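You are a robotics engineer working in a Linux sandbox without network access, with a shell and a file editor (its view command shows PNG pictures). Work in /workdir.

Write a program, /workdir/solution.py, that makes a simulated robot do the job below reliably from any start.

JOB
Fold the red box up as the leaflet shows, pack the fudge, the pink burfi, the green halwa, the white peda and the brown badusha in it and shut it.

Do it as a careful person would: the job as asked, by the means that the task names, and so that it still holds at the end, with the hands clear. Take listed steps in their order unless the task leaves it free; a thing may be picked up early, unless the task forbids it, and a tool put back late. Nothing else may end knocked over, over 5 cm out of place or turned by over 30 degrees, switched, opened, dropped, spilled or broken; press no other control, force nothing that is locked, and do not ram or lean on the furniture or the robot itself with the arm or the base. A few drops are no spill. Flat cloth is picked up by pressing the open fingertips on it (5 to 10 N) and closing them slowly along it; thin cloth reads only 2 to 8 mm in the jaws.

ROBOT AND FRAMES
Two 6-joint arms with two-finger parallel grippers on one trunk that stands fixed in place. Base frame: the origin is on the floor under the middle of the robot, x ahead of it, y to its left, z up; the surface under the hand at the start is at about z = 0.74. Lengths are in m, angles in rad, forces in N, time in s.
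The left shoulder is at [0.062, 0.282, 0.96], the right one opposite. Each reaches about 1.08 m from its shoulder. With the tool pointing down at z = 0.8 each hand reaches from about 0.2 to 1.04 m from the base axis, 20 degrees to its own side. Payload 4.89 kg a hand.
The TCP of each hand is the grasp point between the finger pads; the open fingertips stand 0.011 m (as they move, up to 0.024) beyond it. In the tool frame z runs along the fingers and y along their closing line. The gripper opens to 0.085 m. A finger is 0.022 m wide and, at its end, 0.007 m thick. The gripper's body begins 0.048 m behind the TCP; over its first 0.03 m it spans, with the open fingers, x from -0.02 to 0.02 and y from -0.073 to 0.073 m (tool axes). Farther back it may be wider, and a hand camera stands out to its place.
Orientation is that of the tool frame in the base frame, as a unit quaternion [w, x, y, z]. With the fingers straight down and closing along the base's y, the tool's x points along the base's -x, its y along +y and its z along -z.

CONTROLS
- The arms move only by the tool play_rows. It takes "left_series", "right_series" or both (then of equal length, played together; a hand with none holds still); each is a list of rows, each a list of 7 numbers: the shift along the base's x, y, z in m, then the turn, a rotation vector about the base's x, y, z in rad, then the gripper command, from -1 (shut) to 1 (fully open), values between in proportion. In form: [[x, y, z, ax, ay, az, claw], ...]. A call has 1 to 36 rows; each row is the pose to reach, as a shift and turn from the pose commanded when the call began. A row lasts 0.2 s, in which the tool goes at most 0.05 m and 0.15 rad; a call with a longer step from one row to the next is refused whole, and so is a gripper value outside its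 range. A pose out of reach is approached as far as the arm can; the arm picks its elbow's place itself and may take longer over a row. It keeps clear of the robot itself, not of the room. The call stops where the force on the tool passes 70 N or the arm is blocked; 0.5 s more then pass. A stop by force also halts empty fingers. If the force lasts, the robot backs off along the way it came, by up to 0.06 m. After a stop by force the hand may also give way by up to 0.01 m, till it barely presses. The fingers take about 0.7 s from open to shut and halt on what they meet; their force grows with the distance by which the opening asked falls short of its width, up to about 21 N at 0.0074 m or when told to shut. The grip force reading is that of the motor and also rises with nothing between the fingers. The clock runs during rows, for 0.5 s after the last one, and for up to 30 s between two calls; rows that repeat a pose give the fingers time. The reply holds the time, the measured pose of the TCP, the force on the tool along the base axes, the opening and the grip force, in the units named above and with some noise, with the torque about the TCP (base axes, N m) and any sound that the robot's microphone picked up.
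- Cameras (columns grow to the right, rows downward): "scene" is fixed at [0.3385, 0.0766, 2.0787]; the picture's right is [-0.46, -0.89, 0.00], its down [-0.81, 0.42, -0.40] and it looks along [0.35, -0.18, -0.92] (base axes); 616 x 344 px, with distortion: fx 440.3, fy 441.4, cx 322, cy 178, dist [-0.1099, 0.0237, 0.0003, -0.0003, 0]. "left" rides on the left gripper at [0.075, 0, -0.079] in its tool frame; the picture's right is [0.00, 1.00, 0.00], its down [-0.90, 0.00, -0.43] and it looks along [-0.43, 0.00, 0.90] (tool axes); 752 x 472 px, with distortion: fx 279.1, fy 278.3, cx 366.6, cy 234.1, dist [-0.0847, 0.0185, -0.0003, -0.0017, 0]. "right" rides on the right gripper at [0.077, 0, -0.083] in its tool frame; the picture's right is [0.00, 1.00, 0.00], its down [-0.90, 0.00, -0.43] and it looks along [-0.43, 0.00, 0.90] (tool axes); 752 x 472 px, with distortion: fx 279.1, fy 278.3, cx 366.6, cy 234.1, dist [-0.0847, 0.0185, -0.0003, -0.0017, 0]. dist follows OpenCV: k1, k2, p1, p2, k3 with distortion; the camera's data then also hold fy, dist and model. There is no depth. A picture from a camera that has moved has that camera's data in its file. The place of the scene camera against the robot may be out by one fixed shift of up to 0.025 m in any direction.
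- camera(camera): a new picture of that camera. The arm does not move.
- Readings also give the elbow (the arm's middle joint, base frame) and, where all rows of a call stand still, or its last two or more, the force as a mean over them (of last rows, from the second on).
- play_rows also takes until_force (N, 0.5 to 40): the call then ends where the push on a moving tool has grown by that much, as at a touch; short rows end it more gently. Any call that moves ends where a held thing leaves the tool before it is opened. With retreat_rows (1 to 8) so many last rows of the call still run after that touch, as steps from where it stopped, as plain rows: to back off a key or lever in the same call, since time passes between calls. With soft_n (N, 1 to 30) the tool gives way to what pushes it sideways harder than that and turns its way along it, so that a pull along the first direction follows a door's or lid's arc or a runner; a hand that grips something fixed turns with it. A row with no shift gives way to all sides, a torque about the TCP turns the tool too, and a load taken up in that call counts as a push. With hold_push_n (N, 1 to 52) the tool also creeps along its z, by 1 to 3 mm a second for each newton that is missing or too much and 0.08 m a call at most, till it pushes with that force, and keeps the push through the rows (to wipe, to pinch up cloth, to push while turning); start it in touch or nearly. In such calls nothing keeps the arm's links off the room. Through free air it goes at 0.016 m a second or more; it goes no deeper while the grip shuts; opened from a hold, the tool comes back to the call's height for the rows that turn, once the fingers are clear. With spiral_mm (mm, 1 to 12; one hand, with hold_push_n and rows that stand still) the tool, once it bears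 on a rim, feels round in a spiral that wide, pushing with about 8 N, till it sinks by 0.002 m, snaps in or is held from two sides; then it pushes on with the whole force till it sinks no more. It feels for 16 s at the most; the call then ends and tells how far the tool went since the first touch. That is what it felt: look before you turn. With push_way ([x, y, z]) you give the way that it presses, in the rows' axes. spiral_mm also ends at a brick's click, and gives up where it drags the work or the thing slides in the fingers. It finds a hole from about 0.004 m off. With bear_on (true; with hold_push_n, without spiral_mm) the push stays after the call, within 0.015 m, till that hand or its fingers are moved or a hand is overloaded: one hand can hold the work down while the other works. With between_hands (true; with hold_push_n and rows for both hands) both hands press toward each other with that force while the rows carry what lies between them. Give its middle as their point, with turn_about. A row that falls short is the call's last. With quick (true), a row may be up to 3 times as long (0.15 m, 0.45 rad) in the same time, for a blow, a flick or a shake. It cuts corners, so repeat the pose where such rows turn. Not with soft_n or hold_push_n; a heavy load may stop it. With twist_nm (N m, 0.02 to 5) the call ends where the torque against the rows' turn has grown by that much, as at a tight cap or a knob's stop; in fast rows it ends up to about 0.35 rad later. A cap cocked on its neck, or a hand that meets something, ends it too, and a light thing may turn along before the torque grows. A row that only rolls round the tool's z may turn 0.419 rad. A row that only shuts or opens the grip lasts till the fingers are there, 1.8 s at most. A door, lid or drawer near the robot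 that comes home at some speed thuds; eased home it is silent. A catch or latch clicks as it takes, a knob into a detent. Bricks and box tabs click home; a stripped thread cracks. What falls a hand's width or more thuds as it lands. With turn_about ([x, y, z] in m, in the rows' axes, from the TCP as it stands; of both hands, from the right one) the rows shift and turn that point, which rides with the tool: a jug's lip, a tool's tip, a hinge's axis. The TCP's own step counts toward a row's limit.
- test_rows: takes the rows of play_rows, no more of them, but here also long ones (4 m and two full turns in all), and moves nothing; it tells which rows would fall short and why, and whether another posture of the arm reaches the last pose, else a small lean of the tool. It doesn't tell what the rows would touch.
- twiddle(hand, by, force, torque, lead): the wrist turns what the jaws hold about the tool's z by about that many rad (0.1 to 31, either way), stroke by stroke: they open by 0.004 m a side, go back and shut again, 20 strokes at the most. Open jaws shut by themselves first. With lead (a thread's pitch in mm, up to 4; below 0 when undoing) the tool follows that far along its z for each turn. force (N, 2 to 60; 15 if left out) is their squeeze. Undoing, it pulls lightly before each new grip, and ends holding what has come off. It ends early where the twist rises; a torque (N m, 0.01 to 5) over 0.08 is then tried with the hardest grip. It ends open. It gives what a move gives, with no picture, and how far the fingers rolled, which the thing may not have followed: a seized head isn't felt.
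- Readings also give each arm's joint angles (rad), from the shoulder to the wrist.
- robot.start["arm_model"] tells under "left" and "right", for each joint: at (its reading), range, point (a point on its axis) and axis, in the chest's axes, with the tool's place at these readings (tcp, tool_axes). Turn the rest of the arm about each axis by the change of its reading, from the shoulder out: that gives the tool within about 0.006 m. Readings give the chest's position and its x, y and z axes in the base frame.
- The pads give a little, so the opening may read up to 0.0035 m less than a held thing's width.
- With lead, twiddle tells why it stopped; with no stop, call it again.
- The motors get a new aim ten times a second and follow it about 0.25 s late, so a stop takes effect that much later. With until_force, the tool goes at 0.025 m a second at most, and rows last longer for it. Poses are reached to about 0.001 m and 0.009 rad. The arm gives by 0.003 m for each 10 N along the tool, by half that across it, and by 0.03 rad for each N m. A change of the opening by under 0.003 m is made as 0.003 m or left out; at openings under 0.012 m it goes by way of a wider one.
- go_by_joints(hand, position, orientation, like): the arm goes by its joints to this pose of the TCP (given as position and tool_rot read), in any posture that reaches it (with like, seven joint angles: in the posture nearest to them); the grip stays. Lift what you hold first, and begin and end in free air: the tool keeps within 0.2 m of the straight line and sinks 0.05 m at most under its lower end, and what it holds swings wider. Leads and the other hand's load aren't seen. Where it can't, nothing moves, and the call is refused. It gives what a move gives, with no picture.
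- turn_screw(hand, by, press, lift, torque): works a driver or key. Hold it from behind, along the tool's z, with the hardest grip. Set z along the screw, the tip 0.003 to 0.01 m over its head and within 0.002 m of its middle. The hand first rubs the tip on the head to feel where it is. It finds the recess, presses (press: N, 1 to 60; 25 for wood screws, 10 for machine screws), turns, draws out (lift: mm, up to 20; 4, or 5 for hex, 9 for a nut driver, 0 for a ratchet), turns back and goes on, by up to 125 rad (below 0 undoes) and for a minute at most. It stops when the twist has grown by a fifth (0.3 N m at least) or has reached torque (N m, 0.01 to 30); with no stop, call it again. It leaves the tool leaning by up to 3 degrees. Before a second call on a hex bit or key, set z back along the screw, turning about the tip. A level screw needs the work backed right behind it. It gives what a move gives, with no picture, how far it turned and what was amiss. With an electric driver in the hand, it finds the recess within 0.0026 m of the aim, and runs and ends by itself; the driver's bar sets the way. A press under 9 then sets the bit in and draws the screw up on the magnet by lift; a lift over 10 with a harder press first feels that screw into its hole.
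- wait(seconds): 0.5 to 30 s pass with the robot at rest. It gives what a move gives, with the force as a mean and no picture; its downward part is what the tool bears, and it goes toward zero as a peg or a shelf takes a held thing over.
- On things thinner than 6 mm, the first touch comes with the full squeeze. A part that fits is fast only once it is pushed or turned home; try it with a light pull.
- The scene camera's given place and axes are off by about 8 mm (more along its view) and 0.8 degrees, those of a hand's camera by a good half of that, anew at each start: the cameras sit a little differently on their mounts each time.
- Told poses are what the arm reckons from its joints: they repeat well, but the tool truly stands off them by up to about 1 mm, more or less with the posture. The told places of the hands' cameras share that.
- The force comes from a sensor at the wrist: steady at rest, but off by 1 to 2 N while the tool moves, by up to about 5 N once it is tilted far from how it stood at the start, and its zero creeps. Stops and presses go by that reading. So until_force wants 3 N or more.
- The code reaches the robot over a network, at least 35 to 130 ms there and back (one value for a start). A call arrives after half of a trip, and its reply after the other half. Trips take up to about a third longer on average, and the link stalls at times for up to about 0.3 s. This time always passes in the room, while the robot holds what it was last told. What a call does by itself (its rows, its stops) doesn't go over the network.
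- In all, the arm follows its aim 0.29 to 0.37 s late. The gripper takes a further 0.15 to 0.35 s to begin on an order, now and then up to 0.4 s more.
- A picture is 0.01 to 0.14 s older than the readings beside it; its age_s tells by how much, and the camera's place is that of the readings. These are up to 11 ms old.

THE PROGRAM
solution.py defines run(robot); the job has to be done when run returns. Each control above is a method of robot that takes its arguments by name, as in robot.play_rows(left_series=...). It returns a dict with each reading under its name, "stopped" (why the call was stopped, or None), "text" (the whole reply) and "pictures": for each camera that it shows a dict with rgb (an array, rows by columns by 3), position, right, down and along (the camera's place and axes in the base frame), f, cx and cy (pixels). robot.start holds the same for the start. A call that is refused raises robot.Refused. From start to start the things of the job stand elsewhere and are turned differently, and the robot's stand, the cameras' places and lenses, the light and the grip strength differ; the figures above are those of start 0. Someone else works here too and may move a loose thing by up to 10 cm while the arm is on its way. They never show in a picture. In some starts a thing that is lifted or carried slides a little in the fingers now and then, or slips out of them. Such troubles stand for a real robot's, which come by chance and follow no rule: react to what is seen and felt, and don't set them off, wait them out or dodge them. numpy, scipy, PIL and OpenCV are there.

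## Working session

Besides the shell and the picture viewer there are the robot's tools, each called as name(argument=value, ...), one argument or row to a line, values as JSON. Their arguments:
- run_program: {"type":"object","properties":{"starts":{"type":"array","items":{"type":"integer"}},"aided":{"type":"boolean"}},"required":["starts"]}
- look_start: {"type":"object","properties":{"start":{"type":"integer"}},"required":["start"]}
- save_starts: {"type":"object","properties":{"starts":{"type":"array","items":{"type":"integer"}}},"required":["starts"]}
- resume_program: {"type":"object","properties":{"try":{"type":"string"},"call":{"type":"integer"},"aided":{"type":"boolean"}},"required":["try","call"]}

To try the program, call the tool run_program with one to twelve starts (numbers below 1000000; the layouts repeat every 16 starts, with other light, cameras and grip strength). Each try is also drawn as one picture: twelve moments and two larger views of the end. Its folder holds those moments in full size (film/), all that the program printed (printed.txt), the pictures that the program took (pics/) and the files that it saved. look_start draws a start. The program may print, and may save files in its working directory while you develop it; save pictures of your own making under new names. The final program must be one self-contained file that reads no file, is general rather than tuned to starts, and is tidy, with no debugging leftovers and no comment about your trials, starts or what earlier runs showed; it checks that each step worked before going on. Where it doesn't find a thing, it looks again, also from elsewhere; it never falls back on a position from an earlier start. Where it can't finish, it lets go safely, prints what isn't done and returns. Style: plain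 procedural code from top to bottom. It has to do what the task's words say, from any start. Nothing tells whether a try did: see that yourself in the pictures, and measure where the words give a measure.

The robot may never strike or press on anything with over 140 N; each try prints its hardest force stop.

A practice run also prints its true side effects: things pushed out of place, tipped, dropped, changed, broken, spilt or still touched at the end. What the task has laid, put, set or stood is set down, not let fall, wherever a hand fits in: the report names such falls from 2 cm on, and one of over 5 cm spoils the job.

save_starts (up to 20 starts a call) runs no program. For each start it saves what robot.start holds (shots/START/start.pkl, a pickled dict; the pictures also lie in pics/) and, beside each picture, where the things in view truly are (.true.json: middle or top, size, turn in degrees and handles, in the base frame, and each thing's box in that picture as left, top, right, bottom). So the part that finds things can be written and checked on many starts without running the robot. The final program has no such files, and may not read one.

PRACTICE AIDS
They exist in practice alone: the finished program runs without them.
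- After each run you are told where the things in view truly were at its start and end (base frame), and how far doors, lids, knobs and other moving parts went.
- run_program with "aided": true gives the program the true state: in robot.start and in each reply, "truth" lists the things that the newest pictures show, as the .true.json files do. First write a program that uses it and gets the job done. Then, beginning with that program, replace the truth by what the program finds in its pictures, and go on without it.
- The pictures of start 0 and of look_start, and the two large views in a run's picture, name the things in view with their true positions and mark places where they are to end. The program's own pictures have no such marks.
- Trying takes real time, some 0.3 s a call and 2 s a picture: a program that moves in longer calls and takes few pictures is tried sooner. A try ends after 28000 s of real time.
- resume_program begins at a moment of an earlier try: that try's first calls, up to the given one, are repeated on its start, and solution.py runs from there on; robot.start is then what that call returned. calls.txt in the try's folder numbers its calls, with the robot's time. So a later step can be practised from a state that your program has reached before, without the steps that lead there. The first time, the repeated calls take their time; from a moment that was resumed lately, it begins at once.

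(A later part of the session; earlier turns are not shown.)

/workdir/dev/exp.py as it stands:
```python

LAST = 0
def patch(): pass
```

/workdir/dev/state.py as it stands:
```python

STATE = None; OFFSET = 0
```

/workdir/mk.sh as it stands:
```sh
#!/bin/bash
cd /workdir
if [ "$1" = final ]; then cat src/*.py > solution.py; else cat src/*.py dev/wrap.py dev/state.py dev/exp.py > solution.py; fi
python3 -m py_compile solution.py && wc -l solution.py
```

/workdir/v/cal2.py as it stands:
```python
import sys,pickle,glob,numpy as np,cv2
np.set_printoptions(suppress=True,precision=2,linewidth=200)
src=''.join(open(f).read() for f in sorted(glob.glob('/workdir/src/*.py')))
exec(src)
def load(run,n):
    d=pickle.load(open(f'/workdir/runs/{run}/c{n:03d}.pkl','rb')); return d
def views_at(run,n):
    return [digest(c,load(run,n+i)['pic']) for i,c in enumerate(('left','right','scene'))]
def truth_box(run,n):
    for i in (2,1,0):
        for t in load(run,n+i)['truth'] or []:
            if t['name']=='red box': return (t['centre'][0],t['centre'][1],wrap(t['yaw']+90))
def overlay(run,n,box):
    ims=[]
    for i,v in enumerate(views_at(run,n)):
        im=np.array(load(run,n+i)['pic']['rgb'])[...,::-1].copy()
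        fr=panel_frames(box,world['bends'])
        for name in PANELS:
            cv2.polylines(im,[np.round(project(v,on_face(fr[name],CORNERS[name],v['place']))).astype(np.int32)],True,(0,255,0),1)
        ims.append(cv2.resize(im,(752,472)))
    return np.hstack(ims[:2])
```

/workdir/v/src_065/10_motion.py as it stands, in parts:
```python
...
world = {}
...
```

run_program(
  starts=[48,47,36,29],
  aided=true,
)

```text
start 48: the program ran to its end; ended at 53 s after 49 calls; force stops 0; side effects: none; picture: runs/067_start48/film.png
truly, at the start (base frame, m): red box middle [0.729, -0.286, 0.741], turned 157.0 degrees; fudge middle [0.803, 0.066, 0.755], turned -79.0 degrees; red box inside top [0.729, -0.287, 0.743], turned 157.0 degrees; pink burfi middle [0.857, 0.08, 0.754], turned -86.0 degrees; green halwa middle [0.913, 0.082, 0.754], turned -80.0 degrees; white peda middle [0.968, 0.096, 0.753], turned -82.0 degrees; brown badusha middle [1.024, 0.098, 0.754], turned -82.0 degrees; red box right side middle [0.636, -0.245, 0.741], turned to -0.0 degrees (shut 90.0, open 0.0); red box right front ear middle [0.678, -0.147, 0.741], turned to -0.0 degrees (shut 90.0, open 0.0); red box front wall middle [0.772, -0.187, 0.741], turned to -0.0 degrees (shut 90.0, open 0.0); red box right back ear middle [0.594, -0.344, 0.741], turned to 0.0 degrees (shut 90.0, open 0.0); red box back wall middle [0.687, -0.384, 0.741], turned to -0.0 degrees (shut 90.0, open 0.0); red box wall top middle [0.783, -0.161, 0.741], turned to -0.0 degrees (shut 90.0, open 0.0); red box left side middle [0.823, -0.326, 0.741], turned to -0.0 degrees (shut 90.0, open 0.0); red box inner wall middle [0.794, -0.134, 0.741], turned to -0.0 degrees (shut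 90.0, open 0.0); red box left front ear middle [0.866, -0.227, 0.741], turned to -0.0 degrees (shut 90.0, open 0.0)
truly, at the end (base frame, m): red box middle [0.748, -0.244, 0.742], turned 178.0 degrees; fudge middle [0.803, 0.066, 0.755], turned -79.0 degrees; red box inside top [0.748, -0.246, 0.743], turned 178.0 degrees; pink burfi middle [0.857, 0.08, 0.754], turned -86.0 degrees; green halwa middle [0.913, 0.082, 0.754], turned -80.0 degrees; white peda middle [0.968, 0.096, 0.753], turned -82.0 degrees; brown badusha middle [1.024, 0.098, 0.754], turned -82.0 degrees; red box inner wall middle [0.753, -0.079, 0.742], turned to 0.0 degrees (shut 90.0, open 0.0); red box wall top middle [0.752, -0.108, 0.742], turned to -0.0 degrees (shut 90.0, open 0.0); red box left back ear middle [0.846, -0.354, 0.742], turned to 0.0 degrees (shut 90.0, open 0.0); red box front wall middle [0.751, -0.137, 0.742], turned to -0.0 degrees (shut 90.0, open 0.0); red box left front ear middle [0.853, -0.14, 0.742], turned to 0.0 degrees (shut 90.0, open 0.0); red box back wall middle [0.744, -0.351, 0.742], turned to -0.0 degrees (shut 90.0, open 0.0); red box left side middle [0.85, -0.247, 0.742], turned to 0.0 degrees (shut 90.0, open 0.0); red box left lid wing middle [0.833, -0.459, 0.742], turned to 0.0 degrees (shut 90.0, open 0.0); red box lid middle [0.741, -0.453, 0.741], turned to 0.0 degrees (shut 90.0, open 0.0)
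truly, parts that move: red box right side turns from 90 (shut) to 0 (open) degrees: -0 at the start, -0 to -0 on the way, -0 at the end; red box right front ear turns from 90 (shut) to 0 (open) degrees: -0 at the start, -0 to -0 on the way, 0 at the end; red box front wall turns from 90 (shut) to 0 (open) degrees: -0 at the start, -0 to -0 on the way, -0 at the end; red box right back ear turns from 90 (shut) to 0 (open) degrees: 0 at the start, 0 to 0 on the way, 0 at the end; red box back wall turns from 90 (shut) to 0 (open) degrees: -0 at the start, -0 to -0 on the way, -0 at the end; red box wall top turns from 90 (shut) to 0 (open) degrees: -0 at the start, -0 to -0 on the way, -0 at the end; red box left side turns from 90 (shut) to 0 (open) degrees: -0 at the start, -0 to -0 on the way, 0 at the end; red box inner wall turns from 90 (shut) to 0 (open) degrees: -0 at the start, -0 to -0 on the way, 0 at the end
{'RS': 0, 'RFE': 0, 'FW': 0, 'RBE': 0, 'BW': 0, 'WT': 0, 'LS': 0, 'IW': 0, 'LFE': 0, 'LID': 0, 'RW': 0, 'LW': 0, 'FLAP': 0, 'LBE': 0}

start 47: the program ran to its end; ended at 54 s after 50 calls; force stops 0; side effects: none; picture: runs/067_start47/film.png
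truly, at the start (base frame, m): red box middle [0.743, -0.096, 0.741], turned -160.0 degrees; fudge middle [0.869, 0.125, 0.755], turned -11.0 degrees; red box inside top [0.744, -0.098, 0.743], turned -160.0 degrees; pink burfi middle [0.877, 0.181, 0.754], turned -18.0 degrees; green halwa middle [0.897, 0.234, 0.754], turned -12.0 degrees; white peda middle [0.905, 0.289, 0.753], turned -14.0 degrees; brown badusha middle [0.925, 0.342, 0.754], turned -14.0 degrees; red box right side middle [0.647, -0.131, 0.741], turned to -0.0 degrees (shut 90.0, open 0.0); red box right front ear middle [0.611, -0.03, 0.741], turned to -0.0 degrees (shut 90.0, open 0.0); red box right back ear middle [0.684, -0.232, 0.741], turned to 0.0 degrees (shut 90.0, open 0.0); red box front wall middle [0.707, 0.004, 0.741], turned to -0.0 degrees (shut 90.0, open 0.0); red box wall top middle [0.697, 0.032, 0.741], turned to -0.0 degrees (shut 90.0, open 0.0); red box inner wall middle [0.687, 0.058, 0.741], turned to 0.0 degrees (shut 90.0, open 0.0); red box back wall middle [0.78, -0.197, 0.741], turned to -0.0 degrees (shut 90.0, open 0.0); red box right lid wing middle [0.73, -0.328, 0.741], turned to 0.0 degrees (shut 90.0, open 0.0); steel sweet tray middle [0.894, 0.235, 0.745], turned -14.0 degrees
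truly, at the end (base frame, m): red box middle [0.761, -0.191, 0.742], turned -175.0 degrees; fudge middle [0.869, 0.125, 0.755], turned -11.0 degrees; red box inside top [0.761, -0.192, 0.743], turned -175.0 degrees; pink burfi middle [0.877, 0.181, 0.754], turned -18.0 degrees; green halwa middle [0.897, 0.234, 0.754], turned -12.0 degrees; white peda middle [0.905, 0.289, 0.753], turned -14.0 degrees; brown badusha middle [0.925, 0.342, 0.754], turned -14.0 degrees; red box inner wall middle [0.746, -0.027, 0.741], turned to 0.0 degrees (shut 90.0, open 0.0); red box wall top middle [0.749, -0.055, 0.742], turned to -0.0 degrees (shut 90.0, open 0.0); red box front wall middle [0.751, -0.084, 0.742], turned to 0.0 degrees (shut 90.0, open 0.0); red box left front ear middle [0.853, -0.074, 0.742], turned to 0.0 degrees (shut 90.0, open 0.0); red box left back ear middle [0.872, -0.288, 0.742], turned to 0.0 degrees (shut 90.0, open 0.0); red box back wall middle [0.771, -0.298, 0.742], turned to -0.0 degrees (shut 90.0, open 0.0); red box left side middle [0.863, -0.181, 0.742], turned to 0.0 degrees (shut 90.0, open 0.0); red box left lid wing middle [0.872, -0.394, 0.742], turned to 0.0 degrees (shut 90.0, open 0.0); red box lid middle [0.78, -0.399, 0.741], turned to 0.0 degrees (shut 90.0, open 0.0)
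truly, parts that move: red box right side turns from 90 (shut) to 0 (open) degrees: -0 at the start, -0 to -0 on the way, -0 at the end; red box right front ear turns from 90 (shut) to 0 (open) degrees: -0 at the start, -0 to -0 on the way, 0 at the end; red box right back ear turns from 90 (shut) to 0 (open) degrees: 0 at the start, 0 to 0 on the way, 0 at the end; red box front wall turns from 90 (shut) to 0 (open) degrees: -0 at the start, -0 to -0 on the way, 0 at the end; red box wall top turns from 90 (shut) to 0 (open) degrees: -0 at the start, -0 to -0 on the way, -0 at the end; red box inner wall turns from 90 (shut) to 0 (open) degrees: 0 at the start, 0 to 0 on the way, 0 at the end; red box back wall turns from 90 (shut) to 0 (open) degrees: -0 at the start, -0 to -0 on the way, -0 at the end; red box right lid wing turns from 90 (shut) to 0 (open) degrees: 0 at the start, 0 to 0.1 on the way, 0.1 at the end
{'RS': 0, 'RFE': 0, 'RBE': 0, 'FW': 0, 'WT': 0, 'IW': 0, 'BW': 0, 'RW': 0, 'LID': 0, 'LFE': 0, 'FLAP': 0, 'LW': 0, 'LBE': 0, 'LS': 0}

start 36: the program ran to its end; ended at 40 s after 33 calls; force stops 0; side effects: none; picture: runs/067_start36/film.png
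truly, at the start (base frame, m): red box middle [0.741, -0.166, 0.741], turned 162.0 degrees; fudge middle [0.838, 0.23, 0.755], turned -127.0 degrees; red box inside top [0.741, -0.168, 0.743], turned 162.0 degrees; pink burfi middle [0.885, 0.198, 0.754], turned -134.0 degrees; green halwa middle [0.924, 0.158, 0.754], turned -128.0 degrees; white peda middle [0.97, 0.126, 0.753], turned -130.0 degrees; brown badusha middle [1.009, 0.085, 0.754], turned -130.0 degrees; red box right back ear middle [0.612, -0.237, 0.741], turned to 0.0 degrees (shut 90.0, open 0.0); red box right lid wing middle [0.59, -0.341, 0.741], turned to 0.0 degrees (shut 90.0, open 0.0); red box back wall middle [0.709, -0.268, 0.741], turned to -0.0 degrees (shut 90.0, open 0.0); red box right side middle [0.644, -0.135, 0.741], turned to -0.0 degrees (shut 90.0, open 0.0); red box lid middle [0.678, -0.366, 0.741], turned to 0.0 degrees (shut 90.0, open 0.0); red box left back ear middle [0.806, -0.299, 0.741], turned to 0.0 degrees (shut 90.0, open 0.0); red box lid flap middle [0.649, -0.458, 0.741], turned to 0.0 degrees (shut 90.0, open 0.0); red box right front ear middle [0.676, -0.033, 0.741], turned to -0.0 degrees (shut 90.0, open 0.0); red box left lid wing middle [0.764, -0.396, 0.741], turned to 0.0 degrees (shut 90.0, open 0.0)
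truly, at the end (base frame, m): red box middle [0.73, -0.184, 0.742], turned 174.0 degrees; fudge middle [0.838, 0.23, 0.755], turned -127.0 degrees; red box inside top [0.729, -0.186, 0.743], turned 174.0 degrees; pink burfi middle [0.885, 0.198, 0.754], turned -134.0 degrees; green halwa middle [0.924, 0.158, 0.754], turned -128.0 degrees; white peda middle [0.97, 0.126, 0.753], turned -130.0 degrees; brown badusha middle [1.009, 0.085, 0.754], turned -130.0 degrees; red box inner wall middle [0.748, -0.02, 0.742], turned to 0.0 degrees (shut 90.0, open 0.0); red box wall top middle [0.745, -0.049, 0.742], turned to -0.0 degrees (shut 90.0, open 0.0); red box front wall middle [0.742, -0.077, 0.742], turned to -0.0 degrees (shut 90.0, open 0.0); red box left front ear middle [0.843, -0.089, 0.742], turned to 0.0 degrees (shut 90.0, open 0.0); red box left back ear middle [0.819, -0.302, 0.742], turned to 0.0 degrees (shut 90.0, open 0.0); red box back wall middle [0.718, -0.29, 0.742], turned to -0.0 degrees (shut 90.0, open 0.0); red box left side middle [0.831, -0.195, 0.742], turned to 0.0 degrees (shut 90.0, open 0.0); red box left lid wing middle [0.797, -0.405, 0.742], turned to 0.0 degrees (shut 90.0, open 0.0); red box lid middle [0.706, -0.392, 0.741], turned to 0.0 degrees (shut 90.0, open 0.0)
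truly, parts that move: red box right back ear turns from 90 (shut) to 0 (open) degrees: 0 at the start, 0 to 0 on the way, 0 at the end; red box right lid wing turns from 90 (shut) to 0 (open) degrees: 0 at the start, 0 to 0 on the way, 0 at the end; red box back wall turns from 90 (shut) to 0 (open) degrees: -0 at the start, -0 to -0 on the way, -0 at the end; red box right side turns from 90 (shut) to 0 (open) degrees: -0 at the start, -0 to -0 on the way, -0 at the end; red box lid turns from 90 (shut) to 0 (open) degrees: 0 at the start, 0 to 0 on the way, 0 at the end; red box left back ear turns from 90 (shut) to 0 (open) degrees: 0 at the start, 0 to 0 on the way, 0 at the end; red box lid flap turns from 90 (shut) to 0 (open) degrees: 0 at the start, 0 to 0 on the way, 0 at the end; red box right front ear turns from 90 (shut) to 0 (open) degrees: -0 at the start, -0 to -0 on the way, 0 at the end
{'RBE': 0, 'RW': 0, 'BW': 0, 'RS': 0, 'LID': 0, 'LBE': 0, 'FLAP': 0, 'RFE': 0, 'LW': 0, 'LS': 0, 'IW': 0, 'WT': 0, 'FW': 0, 'LFE': 0}

start 29: the program ran to its end; ended at 50 s after 49 calls; force stops 0; side effects: none; picture: runs/067_start29/film.png
truly, at the start (base frame, m): red box middle [0.688, -0.304, 0.741], turned 158.0 degrees; fudge middle [0.904, 0.141, 0.755], turned 126.0 degrees; red box inside top [0.687, -0.305, 0.743], turned 158.0 degrees; pink burfi middle [0.861, 0.105, 0.754], turned 119.0 degrees; green halwa middle [0.81, 0.08, 0.754], turned 125.0 degrees; white peda middle [0.767, 0.044, 0.753], turned 123.0 degrees; brown badusha middle [0.716, 0.019, 0.754], turned 123.0 degrees; red box right side middle [0.593, -0.265, 0.741], turned to -0.0 degrees (shut 90.0, open 0.0); red box right back ear middle [0.553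, -0.363, 0.741], turned to 0.0 degrees (shut 90.0, open 0.0); red box right front ear middle [0.635, -0.165, 0.741], turned to -0.0 degrees (shut 90.0, open 0.0); red box back wall middle [0.647, -0.403, 0.741], turned to -0.0 degrees (shut 90.0, open 0.0); red box right lid wing middle [0.522, -0.465, 0.741], turned to 0.0 degrees (shut 90.0, open 0.0); red box front wall middle [0.729, -0.205, 0.741], turned to -0.0 degrees (shut 90.0, open 0.0); red box lid middle [0.608, -0.497, 0.741], turned to -0.0 degrees (shut 90.0, open 0.0); red box wall top middle [0.74, -0.178, 0.741], turned to -0.0 degrees (shut 90.0, open 0.0); red box left side middle [0.782, -0.343, 0.741], turned to -0.0 degrees (shut 90.0, open 0.0)
truly, at the end (base frame, m): red box middle [0.702, -0.298, 0.742], turned 175.0 degrees; fudge middle [0.904, 0.141, 0.755], turned 126.0 degrees; red box inside top [0.702, -0.299, 0.743], turned 175.0 degrees; pink burfi middle [0.861, 0.105, 0.754], turned 119.0 degrees; green halwa middle [0.81, 0.08, 0.754], turned 125.0 degrees; white peda middle [0.767, 0.044, 0.753], turned 123.0 degrees; brown badusha middle [0.716, 0.019, 0.754], turned 123.0 degrees; red box inner wall middle [0.717, -0.134, 0.741], turned to 0.0 degrees (shut 90.0, open 0.0); red box wall top middle [0.715, -0.162, 0.742], turned to -0.0 degrees (shut 90.0, open 0.0); red box front wall middle [0.712, -0.191, 0.742], turned to 0.0 degrees (shut 90.0, open 0.0); red box left back ear middle [0.793, -0.414, 0.742], turned to 0.0 degrees (shut 90.0, open 0.0); red box left front ear middle [0.813, -0.2, 0.742], turned to 0.0 degrees (shut 90.0, open 0.0); red box back wall middle [0.692, -0.405, 0.742], turned to -0.0 degrees (shut 90.0, open 0.0); red box left side middle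 [0.804, -0.307, 0.742], turned to 0.0 degrees (shut 90.0, open 0.0); red box left lid wing middle [0.773, -0.518, 0.742], turned to 0.0 degrees (shut 90.0, open 0.0); red box lid middle [0.682, -0.506, 0.741], turned to 0.0 degrees (shut 90.0, open 0.0)
truly, parts that move: red box right side turns from 90 (shut) to 0 (open) degrees: -0 at the start, -0 to -0 on the way, -0 at the end; red box right back ear turns from 90 (shut) to 0 (open) degrees: 0 at the start, 0 to 0 on the way, 0 at the end; red box right front ear turns from 90 (shut) to 0 (open) degrees: -0 at the start, -0 to -0 on the way, 0 at the end; red box back wall turns from 90 (shut) to 0 (open) degrees: -0 at the start, -0 to -0 on the way, -0 at the end; red box right lid wing turns from 90 (shut) to 0 (open) degrees: 0 at the start, 0 to 0 on the way, 0 at the end; red box front wall turns from 90 (shut) to 0 (open) degrees: -0 at the start, -0 to -0 on the way, 0 at the end; red box lid turns from 90 (shut) to 0 (open) degrees: -0 at the start, -0 to -0 on the way, 0 at the end; red box wall top turns from 90 (shut) to 0 (open) degrees: -0 at the start, -0 to -0 on the way, -0 at the end
{'RS': 0, 'RBE': 0, 'RFE': 0, 'BW': 0, 'RW': 0, 'FW': 0, 'LID': 0, 'WT': 0, 'LS': 0, 'LFE': 0, 'IW': 0, 'FLAP': 0, 'LW': 0, 'LBE': 0}
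```

```bash
cd /workdir && for s in 48 47 36 29; do grep -E "LOOK|!!" runs/067_start$s/log.txt | tail -2; done; cat > /tmp/d.py <<'EOF'
exec(open('/workdir/v/cal2.py').read())
for s in (48,47,36,29):
    r='067_start%d'%s
    f=sorted(glob.glob(f'/workdir/runs/{r}/w*.pkl'))[-1]; world.update(pickle.load(open(f,'rb')))
    n=int(f[-7:-4]); print(s,(np.array(world['box'])-truth_box(r,n-2))*[1000,1000,1])
EOF
python3 /tmp/d.py; printf '\nLAST = 99\ndef patch(): pass\n' > dev/exp.py; ./mk.sh; wc -l runs/065_start*/calls.txt; cat runs/065_start49/printed.txt
```

```text
  LOOK n626 s0.003 err(8.6 -2.8 y0.1) 
  LOOK n629 s0.003 err(8.4 -2.7 y0.1) 
  LOOK n566 s0.004 err(3.6 -1.6 y-0.3) 
  LOOK n559 s0.005 err(3.7 -1.5 y-0.3) 
  LOOK n528 s0.005 err(-0.2 -0.6 y0.9) 
  LOOK n534 s0.004 err(-0.1 -0.6 y0.9) 
  LOOK n503 s0.012 err(5.3 -1.3 y0.4) 
  LOOK n502 s0.016 err(5.2 -1.7 y0.4) 
48 [ 0.1  -0.01  0.02]
47 [-0.39  0.56  0.18]
36 [-0.82 -0.03 -0.61]
29 [-0.51 -0.51 -0.36]
1592 solution.py
  151 runs/065_start48/calls.txt
  717 runs/065_start49/calls.txt
  589 runs/065_start50/calls.txt
  606 runs/065_start51/calls.txt
  597 runs/065_start52/calls.txt
  592 runs/065_start53/calls.txt
  623 runs/065_start54/calls.txt
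  619 runs/065_start55/calls.txt
 4494 total
The box is folded, packed and shut.
```

View /workdir/runs/065_start49/film.png

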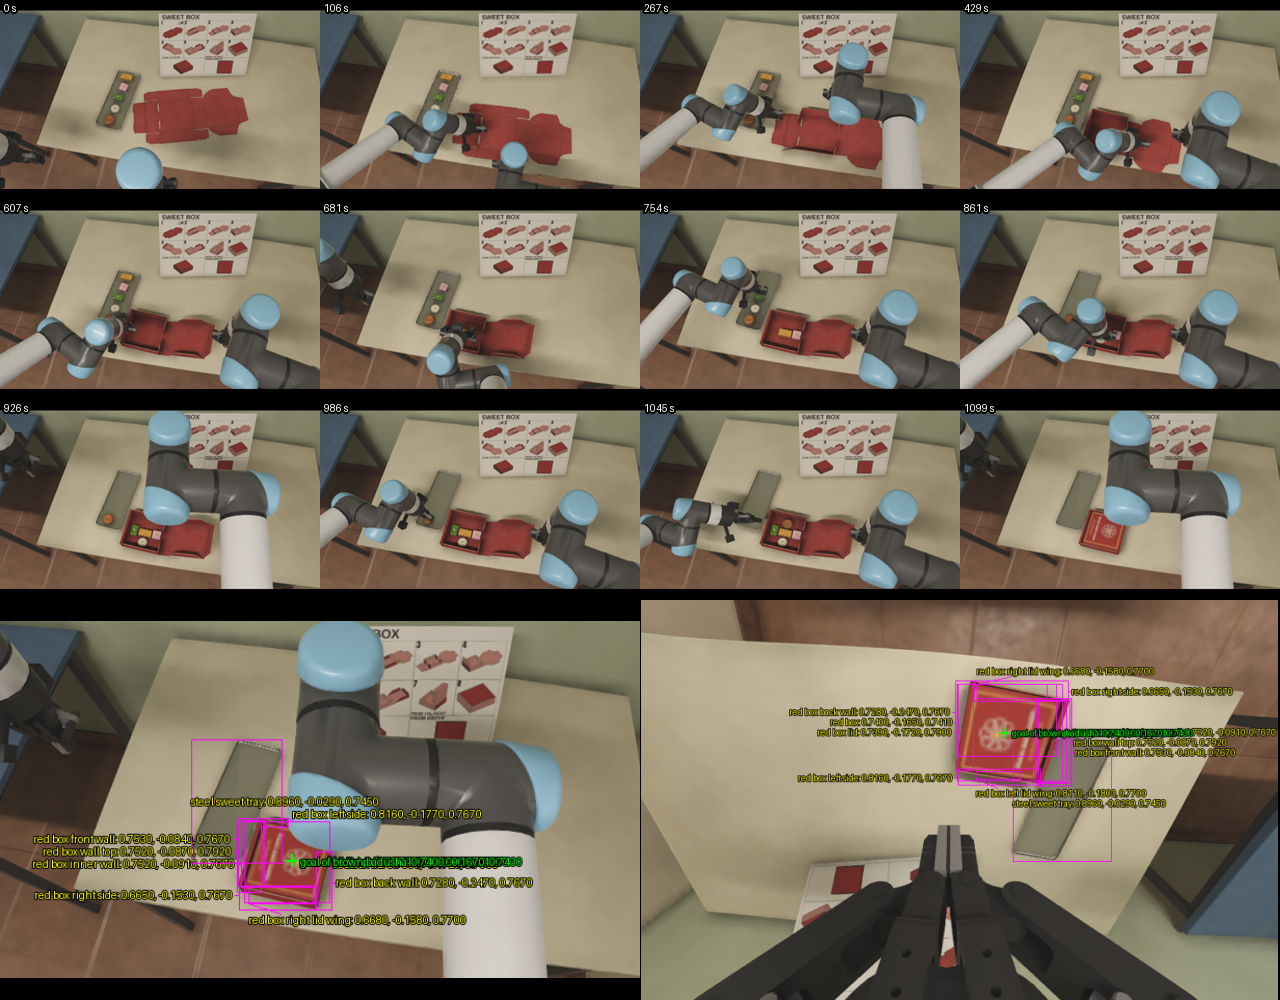

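run_program(
  starts=[49,48],
  aided=true,
)

```text
start 49: the program ran to its end; ended at 984 s after 631 calls; force stops 0; side effects: none; picture: runs/068_start49/film.png
truly, at the start (base frame, m): red box middle [0.839, -0.295, 0.741], turned -170.0 degrees; fudge middle [1.007, -0.049, 0.755], turned 81.0 degrees; red box inside top [0.839, -0.297, 0.743], turned -170.0 degrees; pink burfi middle [0.951, -0.044, 0.754], turned 74.0 degrees; green halwa middle [0.898, -0.027, 0.754], turned 80.0 degrees; white peda middle [0.842, -0.021, 0.753], turned 78.0 degrees; brown badusha middle [0.788, -0.004, 0.754], turned 78.0 degrees; red box right front ear middle [0.72, -0.206, 0.741], turned to -0.0 degrees (shut 90.0, open 0.0); red box right side middle [0.738, -0.312, 0.741], turned to -0.0 degrees (shut 90.0, open 0.0); red box right back ear middle [0.756, -0.418, 0.741], turned to 0.0 degrees (shut 90.0, open 0.0); red box front wall middle [0.821, -0.189, 0.741], turned to -0.0 degrees (shut 90.0, open 0.0); red box wall top middle [0.816, -0.161, 0.741], turned to -0.0 degrees (shut 90.0, open 0.0); red box inner wall middle [0.811, -0.133, 0.741], turned to 0.0 degrees (shut 90.0, open 0.0)
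truly, at the end (base frame, m): red box middle [0.75, -0.169, 0.741], turned 166.0 degrees; red box inside top [0.75, -0.17, 0.743], turned 166.0 degrees; red box lid middle [0.748, -0.175, 0.79], turned to 94.4 degrees (shut 90.0, open 0.0); red box back wall middle [0.73, -0.249, 0.767], turned to 87.6 degrees (shut 90.0, open 0.0); red box left lid wing middle [0.819, -0.19, 0.77], turned to 89.2 degrees (shut 90.0, open 0.0); red box left side middle [0.824, -0.187, 0.767], turned to 89.7 degrees (shut 90.0, open 0.0); red box right lid wing middle [0.679, -0.156, 0.77], turned to 89.3 degrees (shut 90.0, open 0.0); red box wall top middle [0.769, -0.092, 0.792], turned to 92.4 degrees (shut 90.0, open 0.0); red box right side middle [0.676, -0.151, 0.767], turned to 90.2 degrees (shut 90.0, open 0.0); red box lid flap middle [0.767, -0.1, 0.766], turned to 85.3 degrees (shut 90.0, open 0.0); red box inner wall middle [0.768, -0.096, 0.767], turned to 86.8 degrees (shut 90.0, open 0.0); red box front wall middle [0.769, -0.089, 0.767], turned to 89.4 degrees (shut 90.0, open 0.0); steel sweet tray middle [0.896, -0.029, 0.745], turned 78.0 degrees
truly, parts that move: red box right front ear turns from 90 (shut) to 0 (open) degrees: -0 at the start, -28.5 to 154.2 on the way, 89.6 at the end; red box right side turns from 90 (shut) to 0 (open) degrees: -0 at the start, -0 to 148 on the way, 90.2 at the end; red box right back ear turns from 90 (shut) to 0 (open) degrees: 0 at the start, -28.5 to 172 on the way, 89.5 at the end; red box front wall turns from 90 (shut) to 0 (open) degrees: -0 at the start, -0.1 to 90.7 on the way, 89.4 at the end; red box wall top turns from 90 (shut) to 0 (open) degrees: -0 at the start, -0.1 to 93.7 on the way, 92.4 at the end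; red box inner wall turns from 90 (shut) to 0 (open) degrees: 0 at the start, 0 to 134.7 on the way, 86.8 at the end; red box back wall turns from 90 (shut) to 0 (open) degrees: -0 at the start, -1 to 90.5 on the way, 87.6 at the end; red box left side turns from 90 (shut) to 0 (open) degrees: -0 at the start, -0 to 145.6 on the way, 89.7 at the end
The box is folded, packed and shut.

start 48: the program ran to its end; ended at 897 s after 561 calls; force stops 0; side effects: none; picture: runs/068_start48/film.png
truly, at the start (base frame, m): red box middle [0.729, -0.286, 0.741], turned 157.0 degrees; fudge middle [0.803, 0.066, 0.755], turned -79.0 degrees; red box inside top [0.729, -0.287, 0.743], turned 157.0 degrees; pink burfi middle [0.857, 0.08, 0.754], turned -86.0 degrees; green halwa middle [0.913, 0.082, 0.754], turned -80.0 degrees; white peda middle [0.968, 0.096, 0.753], turned -82.0 degrees; brown badusha middle [1.024, 0.098, 0.754], turned -82.0 degrees; red box right side middle [0.636, -0.245, 0.741], turned to -0.0 degrees (shut 90.0, open 0.0); red box right front ear middle [0.678, -0.147, 0.741], turned to -0.0 degrees (shut 90.0, open 0.0); red box front wall middle [0.772, -0.187, 0.741], turned to -0.0 degrees (shut 90.0, open 0.0); red box right back ear middle [0.594, -0.344, 0.741], turned to 0.0 degrees (shut 90.0, open 0.0); red box back wall middle [0.687, -0.384, 0.741], turned to -0.0 degrees (shut 90.0, open 0.0); red box wall top middle [0.783, -0.161, 0.741], turned to -0.0 degrees (shut 90.0, open 0.0); red box left side middle [0.823, -0.326, 0.741], turned to -0.0 degrees (shut 90.0, open 0.0); red box inner wall middle [0.794, -0.134, 0.741], turned to -0.0 degrees (shut 90.0, open 0.0); red box left front ear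 middle [0.866, -0.227, 0.741], turned to -0.0 degrees (shut 90.0, open 0.0)
truly, at the end (base frame, m): red box middle [0.738, -0.138, 0.741], turned 179.0 degrees; red box inside top [0.738, -0.14, 0.743], turned 179.0 degrees; red box lid middle [0.738, -0.145, 0.79], turned to 94.3 degrees (shut 90.0, open 0.0); red box back wall middle [0.736, -0.221, 0.767], turned to 87.6 degrees (shut 90.0, open 0.0); red box left lid wing middle [0.81, -0.144, 0.77], turned to 89.2 degrees (shut 90.0, open 0.0); red box right lid wing middle [0.665, -0.141, 0.77], turned to 88.9 degrees (shut 90.0, open 0.0); red box left side middle [0.814, -0.139, 0.767], turned to 89.6 degrees (shut 90.0, open 0.0); red box right side middle [0.661, -0.137, 0.767], turned to 89.6 degrees (shut 90.0, open 0.0); red box wall top middle [0.739, -0.06, 0.792], turned to 91.6 degrees (shut 90.0, open 0.0); steel sweet tray middle [0.914, 0.085, 0.745], turned -82.0 degrees; red box lid flap middle [0.739, -0.068, 0.766], turned to 85.5 degrees (shut 90.0, open 0.0); red box inner wall middle [0.739, -0.063, 0.767], turned to 87.6 degrees (shut 90.0, open 0.0); red box front wall middle [0.739, -0.056, 0.767], turned to 89.4 degrees (shut 90.0, open 0.0); leaflet middle [1.047, -0.373, 0.873], turned -94.0 degrees
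truly, parts that move: red box right side turns from 90 (shut) to 0 (open) degrees: -0 at the start, -0 to 147.5 on the way, 89.6 at the end; red box right front ear turns from 90 (shut) to 0 (open) degrees: -0 at the start, -27.7 to 153.1 on the way, 89.6 at the end; red box front wall turns from 90 (shut) to 0 (open) degrees: -0 at the start, -0.2 to 90.7 on the way, 89.4 at the end; red box right back ear turns from 90 (shut) to 0 (open) degrees: 0 at the start, -27.6 to 172 on the way, 89.4 at the end; red box back wall turns from 90 (shut) to 0 (open) degrees: -0 at the start, -1 to 90.5 on the way, 87.6 at the end; red box wall top turns from 90 (shut) to 0 (open) degrees: -0 at the start, -0.1 to 92.8 on the way, 91.6 at the end; red box left side turns from 90 (shut) to 0 (open) degrees: -0 at the start, -0 to 144.9 on the way, 89.6 at the end; red box inner wall turns from 90 (shut) to 0 (open) degrees: -0 at the start, -0 to 136.6 on the way, 87.6 at the end
The box is folded, packed and shut.
```

```bash
cd /workdir && grep -nE "!!|STEP" runs/068_start49/log.txt; grep -nE "!!" runs/068_start48/log.txt; cat src/40_pack.py
```

```text
3:STEP 0 lay_out call 5 cpu 6
31:STEP 1 fold_side -1 call 49 cpu 13
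67:STEP 2 fold_side 1 call 95 cpu 16
105:STEP 3 fold_ear 1 -1 call 143 cpu 20
111:STEP 4 fold_ear 1 1 call 150 cpu 21
117:STEP 5 fold_ear -1 1 call 157 cpu 22
131:STEP 6 fold_ear -1 -1 call 176 cpu 24
145:STEP 7 raise_front call 195 cpu 26
173:STEP 8 roll_front call 228 cpu 29
187:STEP 9 click_front call 245 cpu 30
199:STEP 10 bring_over call 257 cpu 31
205:STEP 11 fold_wing -1 call 265 cpu 36
233:STEP 12 fold_wing 1 call 298 cpu 38
251:STEP 13 fold_flap call 317 cpu 39
268:STEP 14 crimp_ear -1 call 335 cpu 40
279:STEP 15 crimp_ear 1 call 349 cpu 41
284:STEP 16 raise_back_wall call 353 cpu 41
295:STEP 17 seat_front call 365 cpu 42
303:STEP 18 pack_sweet fudge call 374 cpu 43
332:STEP 19 pack_sweet pink burfi call 419 cpu 47
358:STEP 20 pack_sweet green halwa call 459 cpu 51
393:STEP 21 pack_sweet white peda call 514 cpu 56
422:STEP 22 pack_sweet brown badusha call 559 cpu 59
451:STEP 23 shut_lid call 604 cpu 63


# ---------------------------------------------------------------- packing

SLOTS = {  # name: u and v in the box, the azimuth of the hand's camera there, and how far the hand may lean that way
    "fudge": (1, -2, -90, 36),
    "pink burfi": (52, 0, 180, 26),
    "green halwa": (-47, 0, 180, 8),
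    "white peda": (2, -43, -90, 10),
    "brown badusha": (2, 42, -90, 26),
}
FLOOR = 3.0
SOFT_GRIP = (0.3, 0.88, 0.55)  # mm that the sweet gives for each N, mm to close under its width, N that hold it
FIRM_GRIP = (0.0, 1.15, 1.8)


def sweet_pose(name, place, camera, lean, opening):
    """The pose that has the jaws round a sweet that lies on `place`. `camera` is an azimuth of the base frame."""
    axes = attitude(camera, lean, camera, 0)
    middle = place + UP * (SWEETS[name][2] / 2 + lean / 15) / 1000
    return middle - axes[:, 2] * (tip_reach(SWEETS[name][0]) - 0.005), axes, SWEETS[name][0] + opening


def lying_at(name):
    x, y, _ = world["sweets"][name]
    return np.array([x, y, world["table"] + TRAY_TOP / 1000])


def slot_pose(name, lean):
    u, v, side, most = SLOTS[name]
    return sweet_pose(name, on_box([u, v, FLOOR + 2]), world["box"][2] + side, min(lean, most), 0)


def off_slot(name):
    return np.hypot(*(in_box(lying_at(name))[:2] - SLOTS[name][:2]))


def finger_room(name, camera, lean):
    """How far, in mm, a hand round this sweet stays clear of the other sweets and of the box's walls."""
    others = np.vstack([sweet_outline(other, pose[2]) + lying_at(other) for other, pose in world["sweets"].items()
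                        if other != name])
    room = []
    for points, beside, beyond in ((others, 11 + lean / 4, 18), (on_box(RIMS["base"][0] * 0.95), 16 + lean, 38)):
        across, along, _ = np.abs((points - lying_at(name)) @ turn(UP, camera)).T * 1000
        room.append(np.maximum(across - beside, along - SWEETS[name][0] / 2 - beyond).min())
    return min(room)


def plan_grip(name):
    """The hand that is to take this sweet, the azimuth of its camera and its lean."""
    def cost(choice):
        hand, camera, lean = choice
        poses = above(sweet_pose(name, lying_at(name), camera, lean, 0), 45), above(slot_pose(name, lean), 70)
        now, taking, placing = (twist(hand, pose) for pose in (world[hand], *poses))
        past_stop = max(0, abs(taking) - 130, abs(taking - now) - 170, abs(taking - placing) - 170)
        return (sum(max(0, 18 - spare_reach(hand, pose) * 1000) ** 2 for pose in poses) / 2
                + max(0, 12 - finger_room(name, camera, lean)) * 5 + lean * 0.5 + max(0, lean - SLOTS[name][3])
                + abs(taking) * 0.1 + abs(taking - now) * 0.04 + past_stop * 10 + 30 * (hand == "right"))

    pitch = 15 if name in ROUND else 90 if SWEETS[name][0] == SWEETS[name][1] else 180
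    cameras = world["sweets"][name][2] + 90 + np.arange(0, 360, pitch)
    return min(((hand, camera, lean) for hand in HANDS for camera in cameras for lean in range(0, 37, 3)), key=cost)


def look_over_table(name):
    """Find the sweets anew from high above, and look from other places too while the named one does not show."""
    stand_back()
    views = take("left", "right", "scene")
    if name not in find_sweets(views, SWEETS) or not find_sweets(views, [name], 0.6):
        return
    for shift in ([0.06, -0.1, -0.06], [-0.16, 0.06, 0]):
        play({hand: [(world[hand][0] + shift, DOWN, 0.0)] for hand in HANDS})
        if not find_sweets(take("left", "right", "scene"), [name], 0.6):
            return


def hover_over(name):
    """Bring a hand just above the sweet, and find the sweet from there. Returns the plan for the grip."""
    look_over_table(name)
    for height in (58, 58, 88, 88, 58, 58):
        start = lying_at(name)
        hand, camera, lean = plan_grip(name)
        park("left" if hand == "right" else "right")
        hover = above(sweet_pose(name, start, camera, lean, 12), height)
        move(hand, above(world[hand], 75), above(hover, 90 if hand == "left" else 200), hover)
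        if find_sweets(take(hand, "scene"), [name]) or np.linalg.norm(lying_at(name) - start) > 0.03:
            look_over_table(name)
            continue
        plan = plan_grip(name)
        if np.linalg.norm(lying_at(name) - start) < 0.012 and plan[0] == hand and abs(wrap(plan[1] - camera)) < 50:
            return plan
    raise Trouble(f"the {name} is not to be found")


def squeeze(hand):
    """The grip force, as the mean of three readings at rest."""
    return np.mean([world["robot"].wait(seconds=0.5)[hand + "_finger_force"] for _ in range(3)])


def holds_sweet(hand):
    return any(squeeze(hand) > 0.22 for _ in range(2))


def grip_lightly(hand, name):
    """Close on the sweet again and again, each time by about 1 mm under the width felt the time before.

    That sets it straight between the pads, and holds it without a dent.
    """
    give, under, enough = SOFT_GRIP if name == "fudge" else FIRM_GRIP
    length = SWEETS[name][0]
    width = length + 2
    for tries in range(14):
        asked = width - under - 0.04 * max(0, tries - 6)
        set_jaws(hand, asked + 5 + 0.3 * tries)
        set_jaws(hand, asked)
        newtons = squeeze(hand)
        if newtons > enough and asked < length - 0.65 + 0.25 * max(0, tries - 4) ** 1.5:
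            return
        felt = opening_of(hand) + give * newtons
        if newtons < 0.2:
            length = felt if felt < length - 0.3 else length
            felt = min(felt, width - 0.07)
        width = max(length, felt)
    raise Trouble(f"the fingers have missed the {name}")


def set_down(hand, pose):
    """Lower the sweet in this hand toward the pose till it rests, and let it go."""
    pose = (*pose[:2], world[hand][2])
    move(hand, above(world[hand], 70), above(pose, 70), above(pose, 30), step=15, loaded=True)
    move(hand, pose, step=1.5, until_force=3)
    set_jaws(hand, pose[2] + 8)
    world["taken from"] = None
    move(hand, above(world[hand], 75), step=15)


def pack_sweet(name):
    """Take a sweet, carry it low over the table, lift it over the wall and set it down in its place in the box."""
    drag_box()
    let_go()
    hand, camera, lean = hover_over(name)
    if np.abs(in_box(lying_at(name))[:2]).max() < 66 and (off_slot(name) < 12 or finger_room(name, camera, lean) < 0):
        return
    grip = sweet_pose(name, lying_at(name), camera, lean, 12)
    go(hand, above(grip, 58))
    if move(hand, grip, step=5, until_force=4) and np.linalg.norm(measured(hand)[0] - grip[0]) > 0.004:
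        raise Trouble(f"the fingers met something beside the {name}")
    grip_lightly(hand, name)
    world.update({"taken from": (hand, world[hand]), "laden": True})
    low, high = above(world[hand], 42), above((*slot_pose(name, lean)[:2], world[hand][2]), 70)
    parts = [part for part in np.linspace(0, 1, 21)
             if np.abs(in_box(low[0] + low[1][:, 2] * 0.02 + (high[0] - low[0]) * part)[:2]).max() > 165]
    outside = low[0] + (high[0] - low[0]) * [1, 1, 0] * max(parts, default=0), *low[1:]
    if move(hand, low, outside, above(outside, 70), high, step=20, loaded=True) or not holds_sweet(hand):
        world["sweets"][name] = (*on_box(tips(hand))[:2], world["sweets"][name][2])
        raise Trouble(f"the {name} slipped out of the fingers")
    start = world["box"]
    look()
    if apart(start, world["box"]) > 15 or not world["taken from"]:
        raise Trouble("the box was moved")
    set_down(hand, slot_pose(name, lean))
    world["sweets"][name] = (*on_box([*SLOTS[name][:2], 0])[:2], world["box"][2] + SLOTS[name][2] + 90)
    if find_sweets(take("left", "right", "scene"), [name], 0.025):
        raise Trouble(f"the {name} is not in its place in the box")
```

```bash
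cd /workdir && python3 - <<'EOF'
import itertools,glob
for r in sorted(glob.glob('runs/065_start*'))[1:]+['runs/068_start49','runs/068_start48']:
    L=[l.split() for l in open(r+'/calls.txt') if l.strip()]
    s=''.join(l[3][0] for l in L)
    import re
    print(r,len(s),[ (m.start(),len(m.group())//5) for m in re.finditer('(ppwww)+',s)][::1])
EOF
sed -n 358,392p runs/068_start49/log.txt | cut -c1-170
```

```text
runs/065_start49 717 [(380, 4), (425, 4), (470, 6), (525, 4), (570, 3), (608, 3), (647, 6)]
runs/065_start50 589 [(354, 5), (404, 3), (444, 4), (489, 4), (534, 3)]
runs/065_start51 606 [(381, 4), (426, 3), (466, 4), (511, 3), (551, 3)]
runs/065_start52 597 [(366, 4), (411, 4), (456, 3), (496, 4), (541, 3)]
runs/065_start53 592 [(366, 4), (411, 3), (451, 4), (496, 3), (537, 3)]
runs/065_start54 623 [(393, 5), (443, 4), (488, 3), (528, 3), (568, 3)]
runs/065_start55 619 [(364, 6), (419, 3), (459, 4), (504, 3), (544, 7)]
runs/068_start49 631 [(385, 4), (430, 3), (470, 6), (525, 4), (570, 4)]
runs/068_start48 561 [(341, 3), (381, 3), (421, 4), (466, 3), (506, 3)]
STEP 20 pack_sweet green halwa call 459 cpu 51
460 t738 stand_back<stand_back l(54.0 -0.0 244.3) F(0.8 -0.8 -0.7) w42.9 g0.0 r(302.0 -40.6 239.8) F(0.3 0.3 0.2) 
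461 t742 stand_back<stand_back l(-342.1 -31.5 356.5) F(1.0 0.6 -0.7) r(99.7 14.2 356.1) F(0.6 -0.4 0.0) 
  SWEET fudge err(-0.6 -0.1 y1) at(3 -0 14 t0) burfi err(0.4 -0.5 y0) at(52 0 13 t0) halwa err(-0.2 -0.3 y1) at(-173 110 14 t0)  peda err(-0.0 -0.2 y0) at(-166 54 13 t0) 
465 t747 park<hover_over r(299.9 -40.5 239.8) F(0.4 0.4 0.4) 
466 t750 hover_over<pack_sweet l(-173.1 110.9 64.6) F(1.3 0.2 0.5) w58.9 g0.1 
  SWEET halwa err(-1.3 -0.4 y0) at(-173 110 14 t0) 
469 t752 pack_sweet<persist l(-172.7 110.0 64.7) F(1.1 1.4 -0.2) w58.9 g0.1 
470 t755 pack_sweet<persist l(-172.8 110.0 13.2) F(0.8 0.3 -0.4) w58.9 g0.1 
471 t756 set_jaws<grip_lightly l(-172.8 110.3 12.1) F(0.8 0.4 -0.3) w52.8 g0.0 
472 t758 set_jaws<grip_lightly l(-172.8 110.5 11.2) F(0.9 0.5 -0.1) w47.6 g0.1 
  SQ 47.2>47.6/0.0
476 t762 set_jaws<grip_lightly l(-172.8 110.3 11.9) F(0.6 0.5 0.0) w51.6 g0.0 
477 t763 set_jaws<grip_lightly l(-172.8 110.5 11.1) F(0.7 0.3 -0.2) w46.7 g0.0 
  SQ 46.5>46.7/0.1
481 t768 set_jaws<grip_lightly l(-172.8 110.3 11.9) F(0.9 0.1 -0.3) w51.6 g0.1 
482 t769 set_jaws<grip_lightly l(-172.8 110.6 10.9) F(0.9 0.4 -0.1) w46.1 g0.6 
  SQ 45.5>46.1/0.6
486 t774 set_jaws<grip_lightly l(-172.8 110.4 11.7) F(0.9 0.3 -0.3) w50.8 g0.0 
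487 t775 set_jaws<grip_lightly l(-172.8 110.6 10.9) F(0.8 0.4 -0.3) w46.1 g1.9 
  SQ 45.2>46.1/1.8
491 t780 set_jaws<grip_lightly l(-172.8 110.3 12.0) F(0.9 0.3 0.2) w51.9 g0.1 
492 t781 set_jaws<grip_lightly l(-172.8 110.6 10.8) F(0.6 0.5 -0.1) w46.1 g0.9 
  SQ 45.2>46.1/0.2
496 t785 set_jaws<grip_lightly l(-172.8 110.3 12.0) F(0.7 0.3 -0.1) w51.9 g0.1 
497 t787 set_jaws<grip_lightly l(-172.8 110.6 10.9) F(0.3 -0.1 -0.2) w46.1 g1.6 
  SQ 45.2>46.1/2.1
501 t794 pack_sweet<persist l(-46.5 0.6 73.6) F(0.7 -0.1 -0.4) w46.1 g1.5 
  SQ 45.2>46.1/2.0
  LOOK n488 s0.012 err(-0.0 -0.4 y-0.6) WT 84/92 IW 96/87 FLAP 53/44 
508 t800 set_down<pack_sweet l(-46.0 0.1 33.1) F(1.2 -0.2 0.3) w46.1 g2.1 box=(-0 -0 1 y-1 t0) 
509 t804 set_down<pack_sweet l(-45.8 0.3 11.4) F(0.8 -0.5 0.1) w46.1 g2.5 
510 t805 set_jaws<set_down l(-46.1 0.2 13.0) F(1.1 -0.9 0.6) w53.9 g0.1 
511 t807 set_down<pack_sweet l(-46.4 0.1 80.1) F(1.5 0.1 -0.7) w53.9 g0.0 
  SWEET halwa err(-0.5 1.2 y0) at(-46 -0 13 t0) 
```

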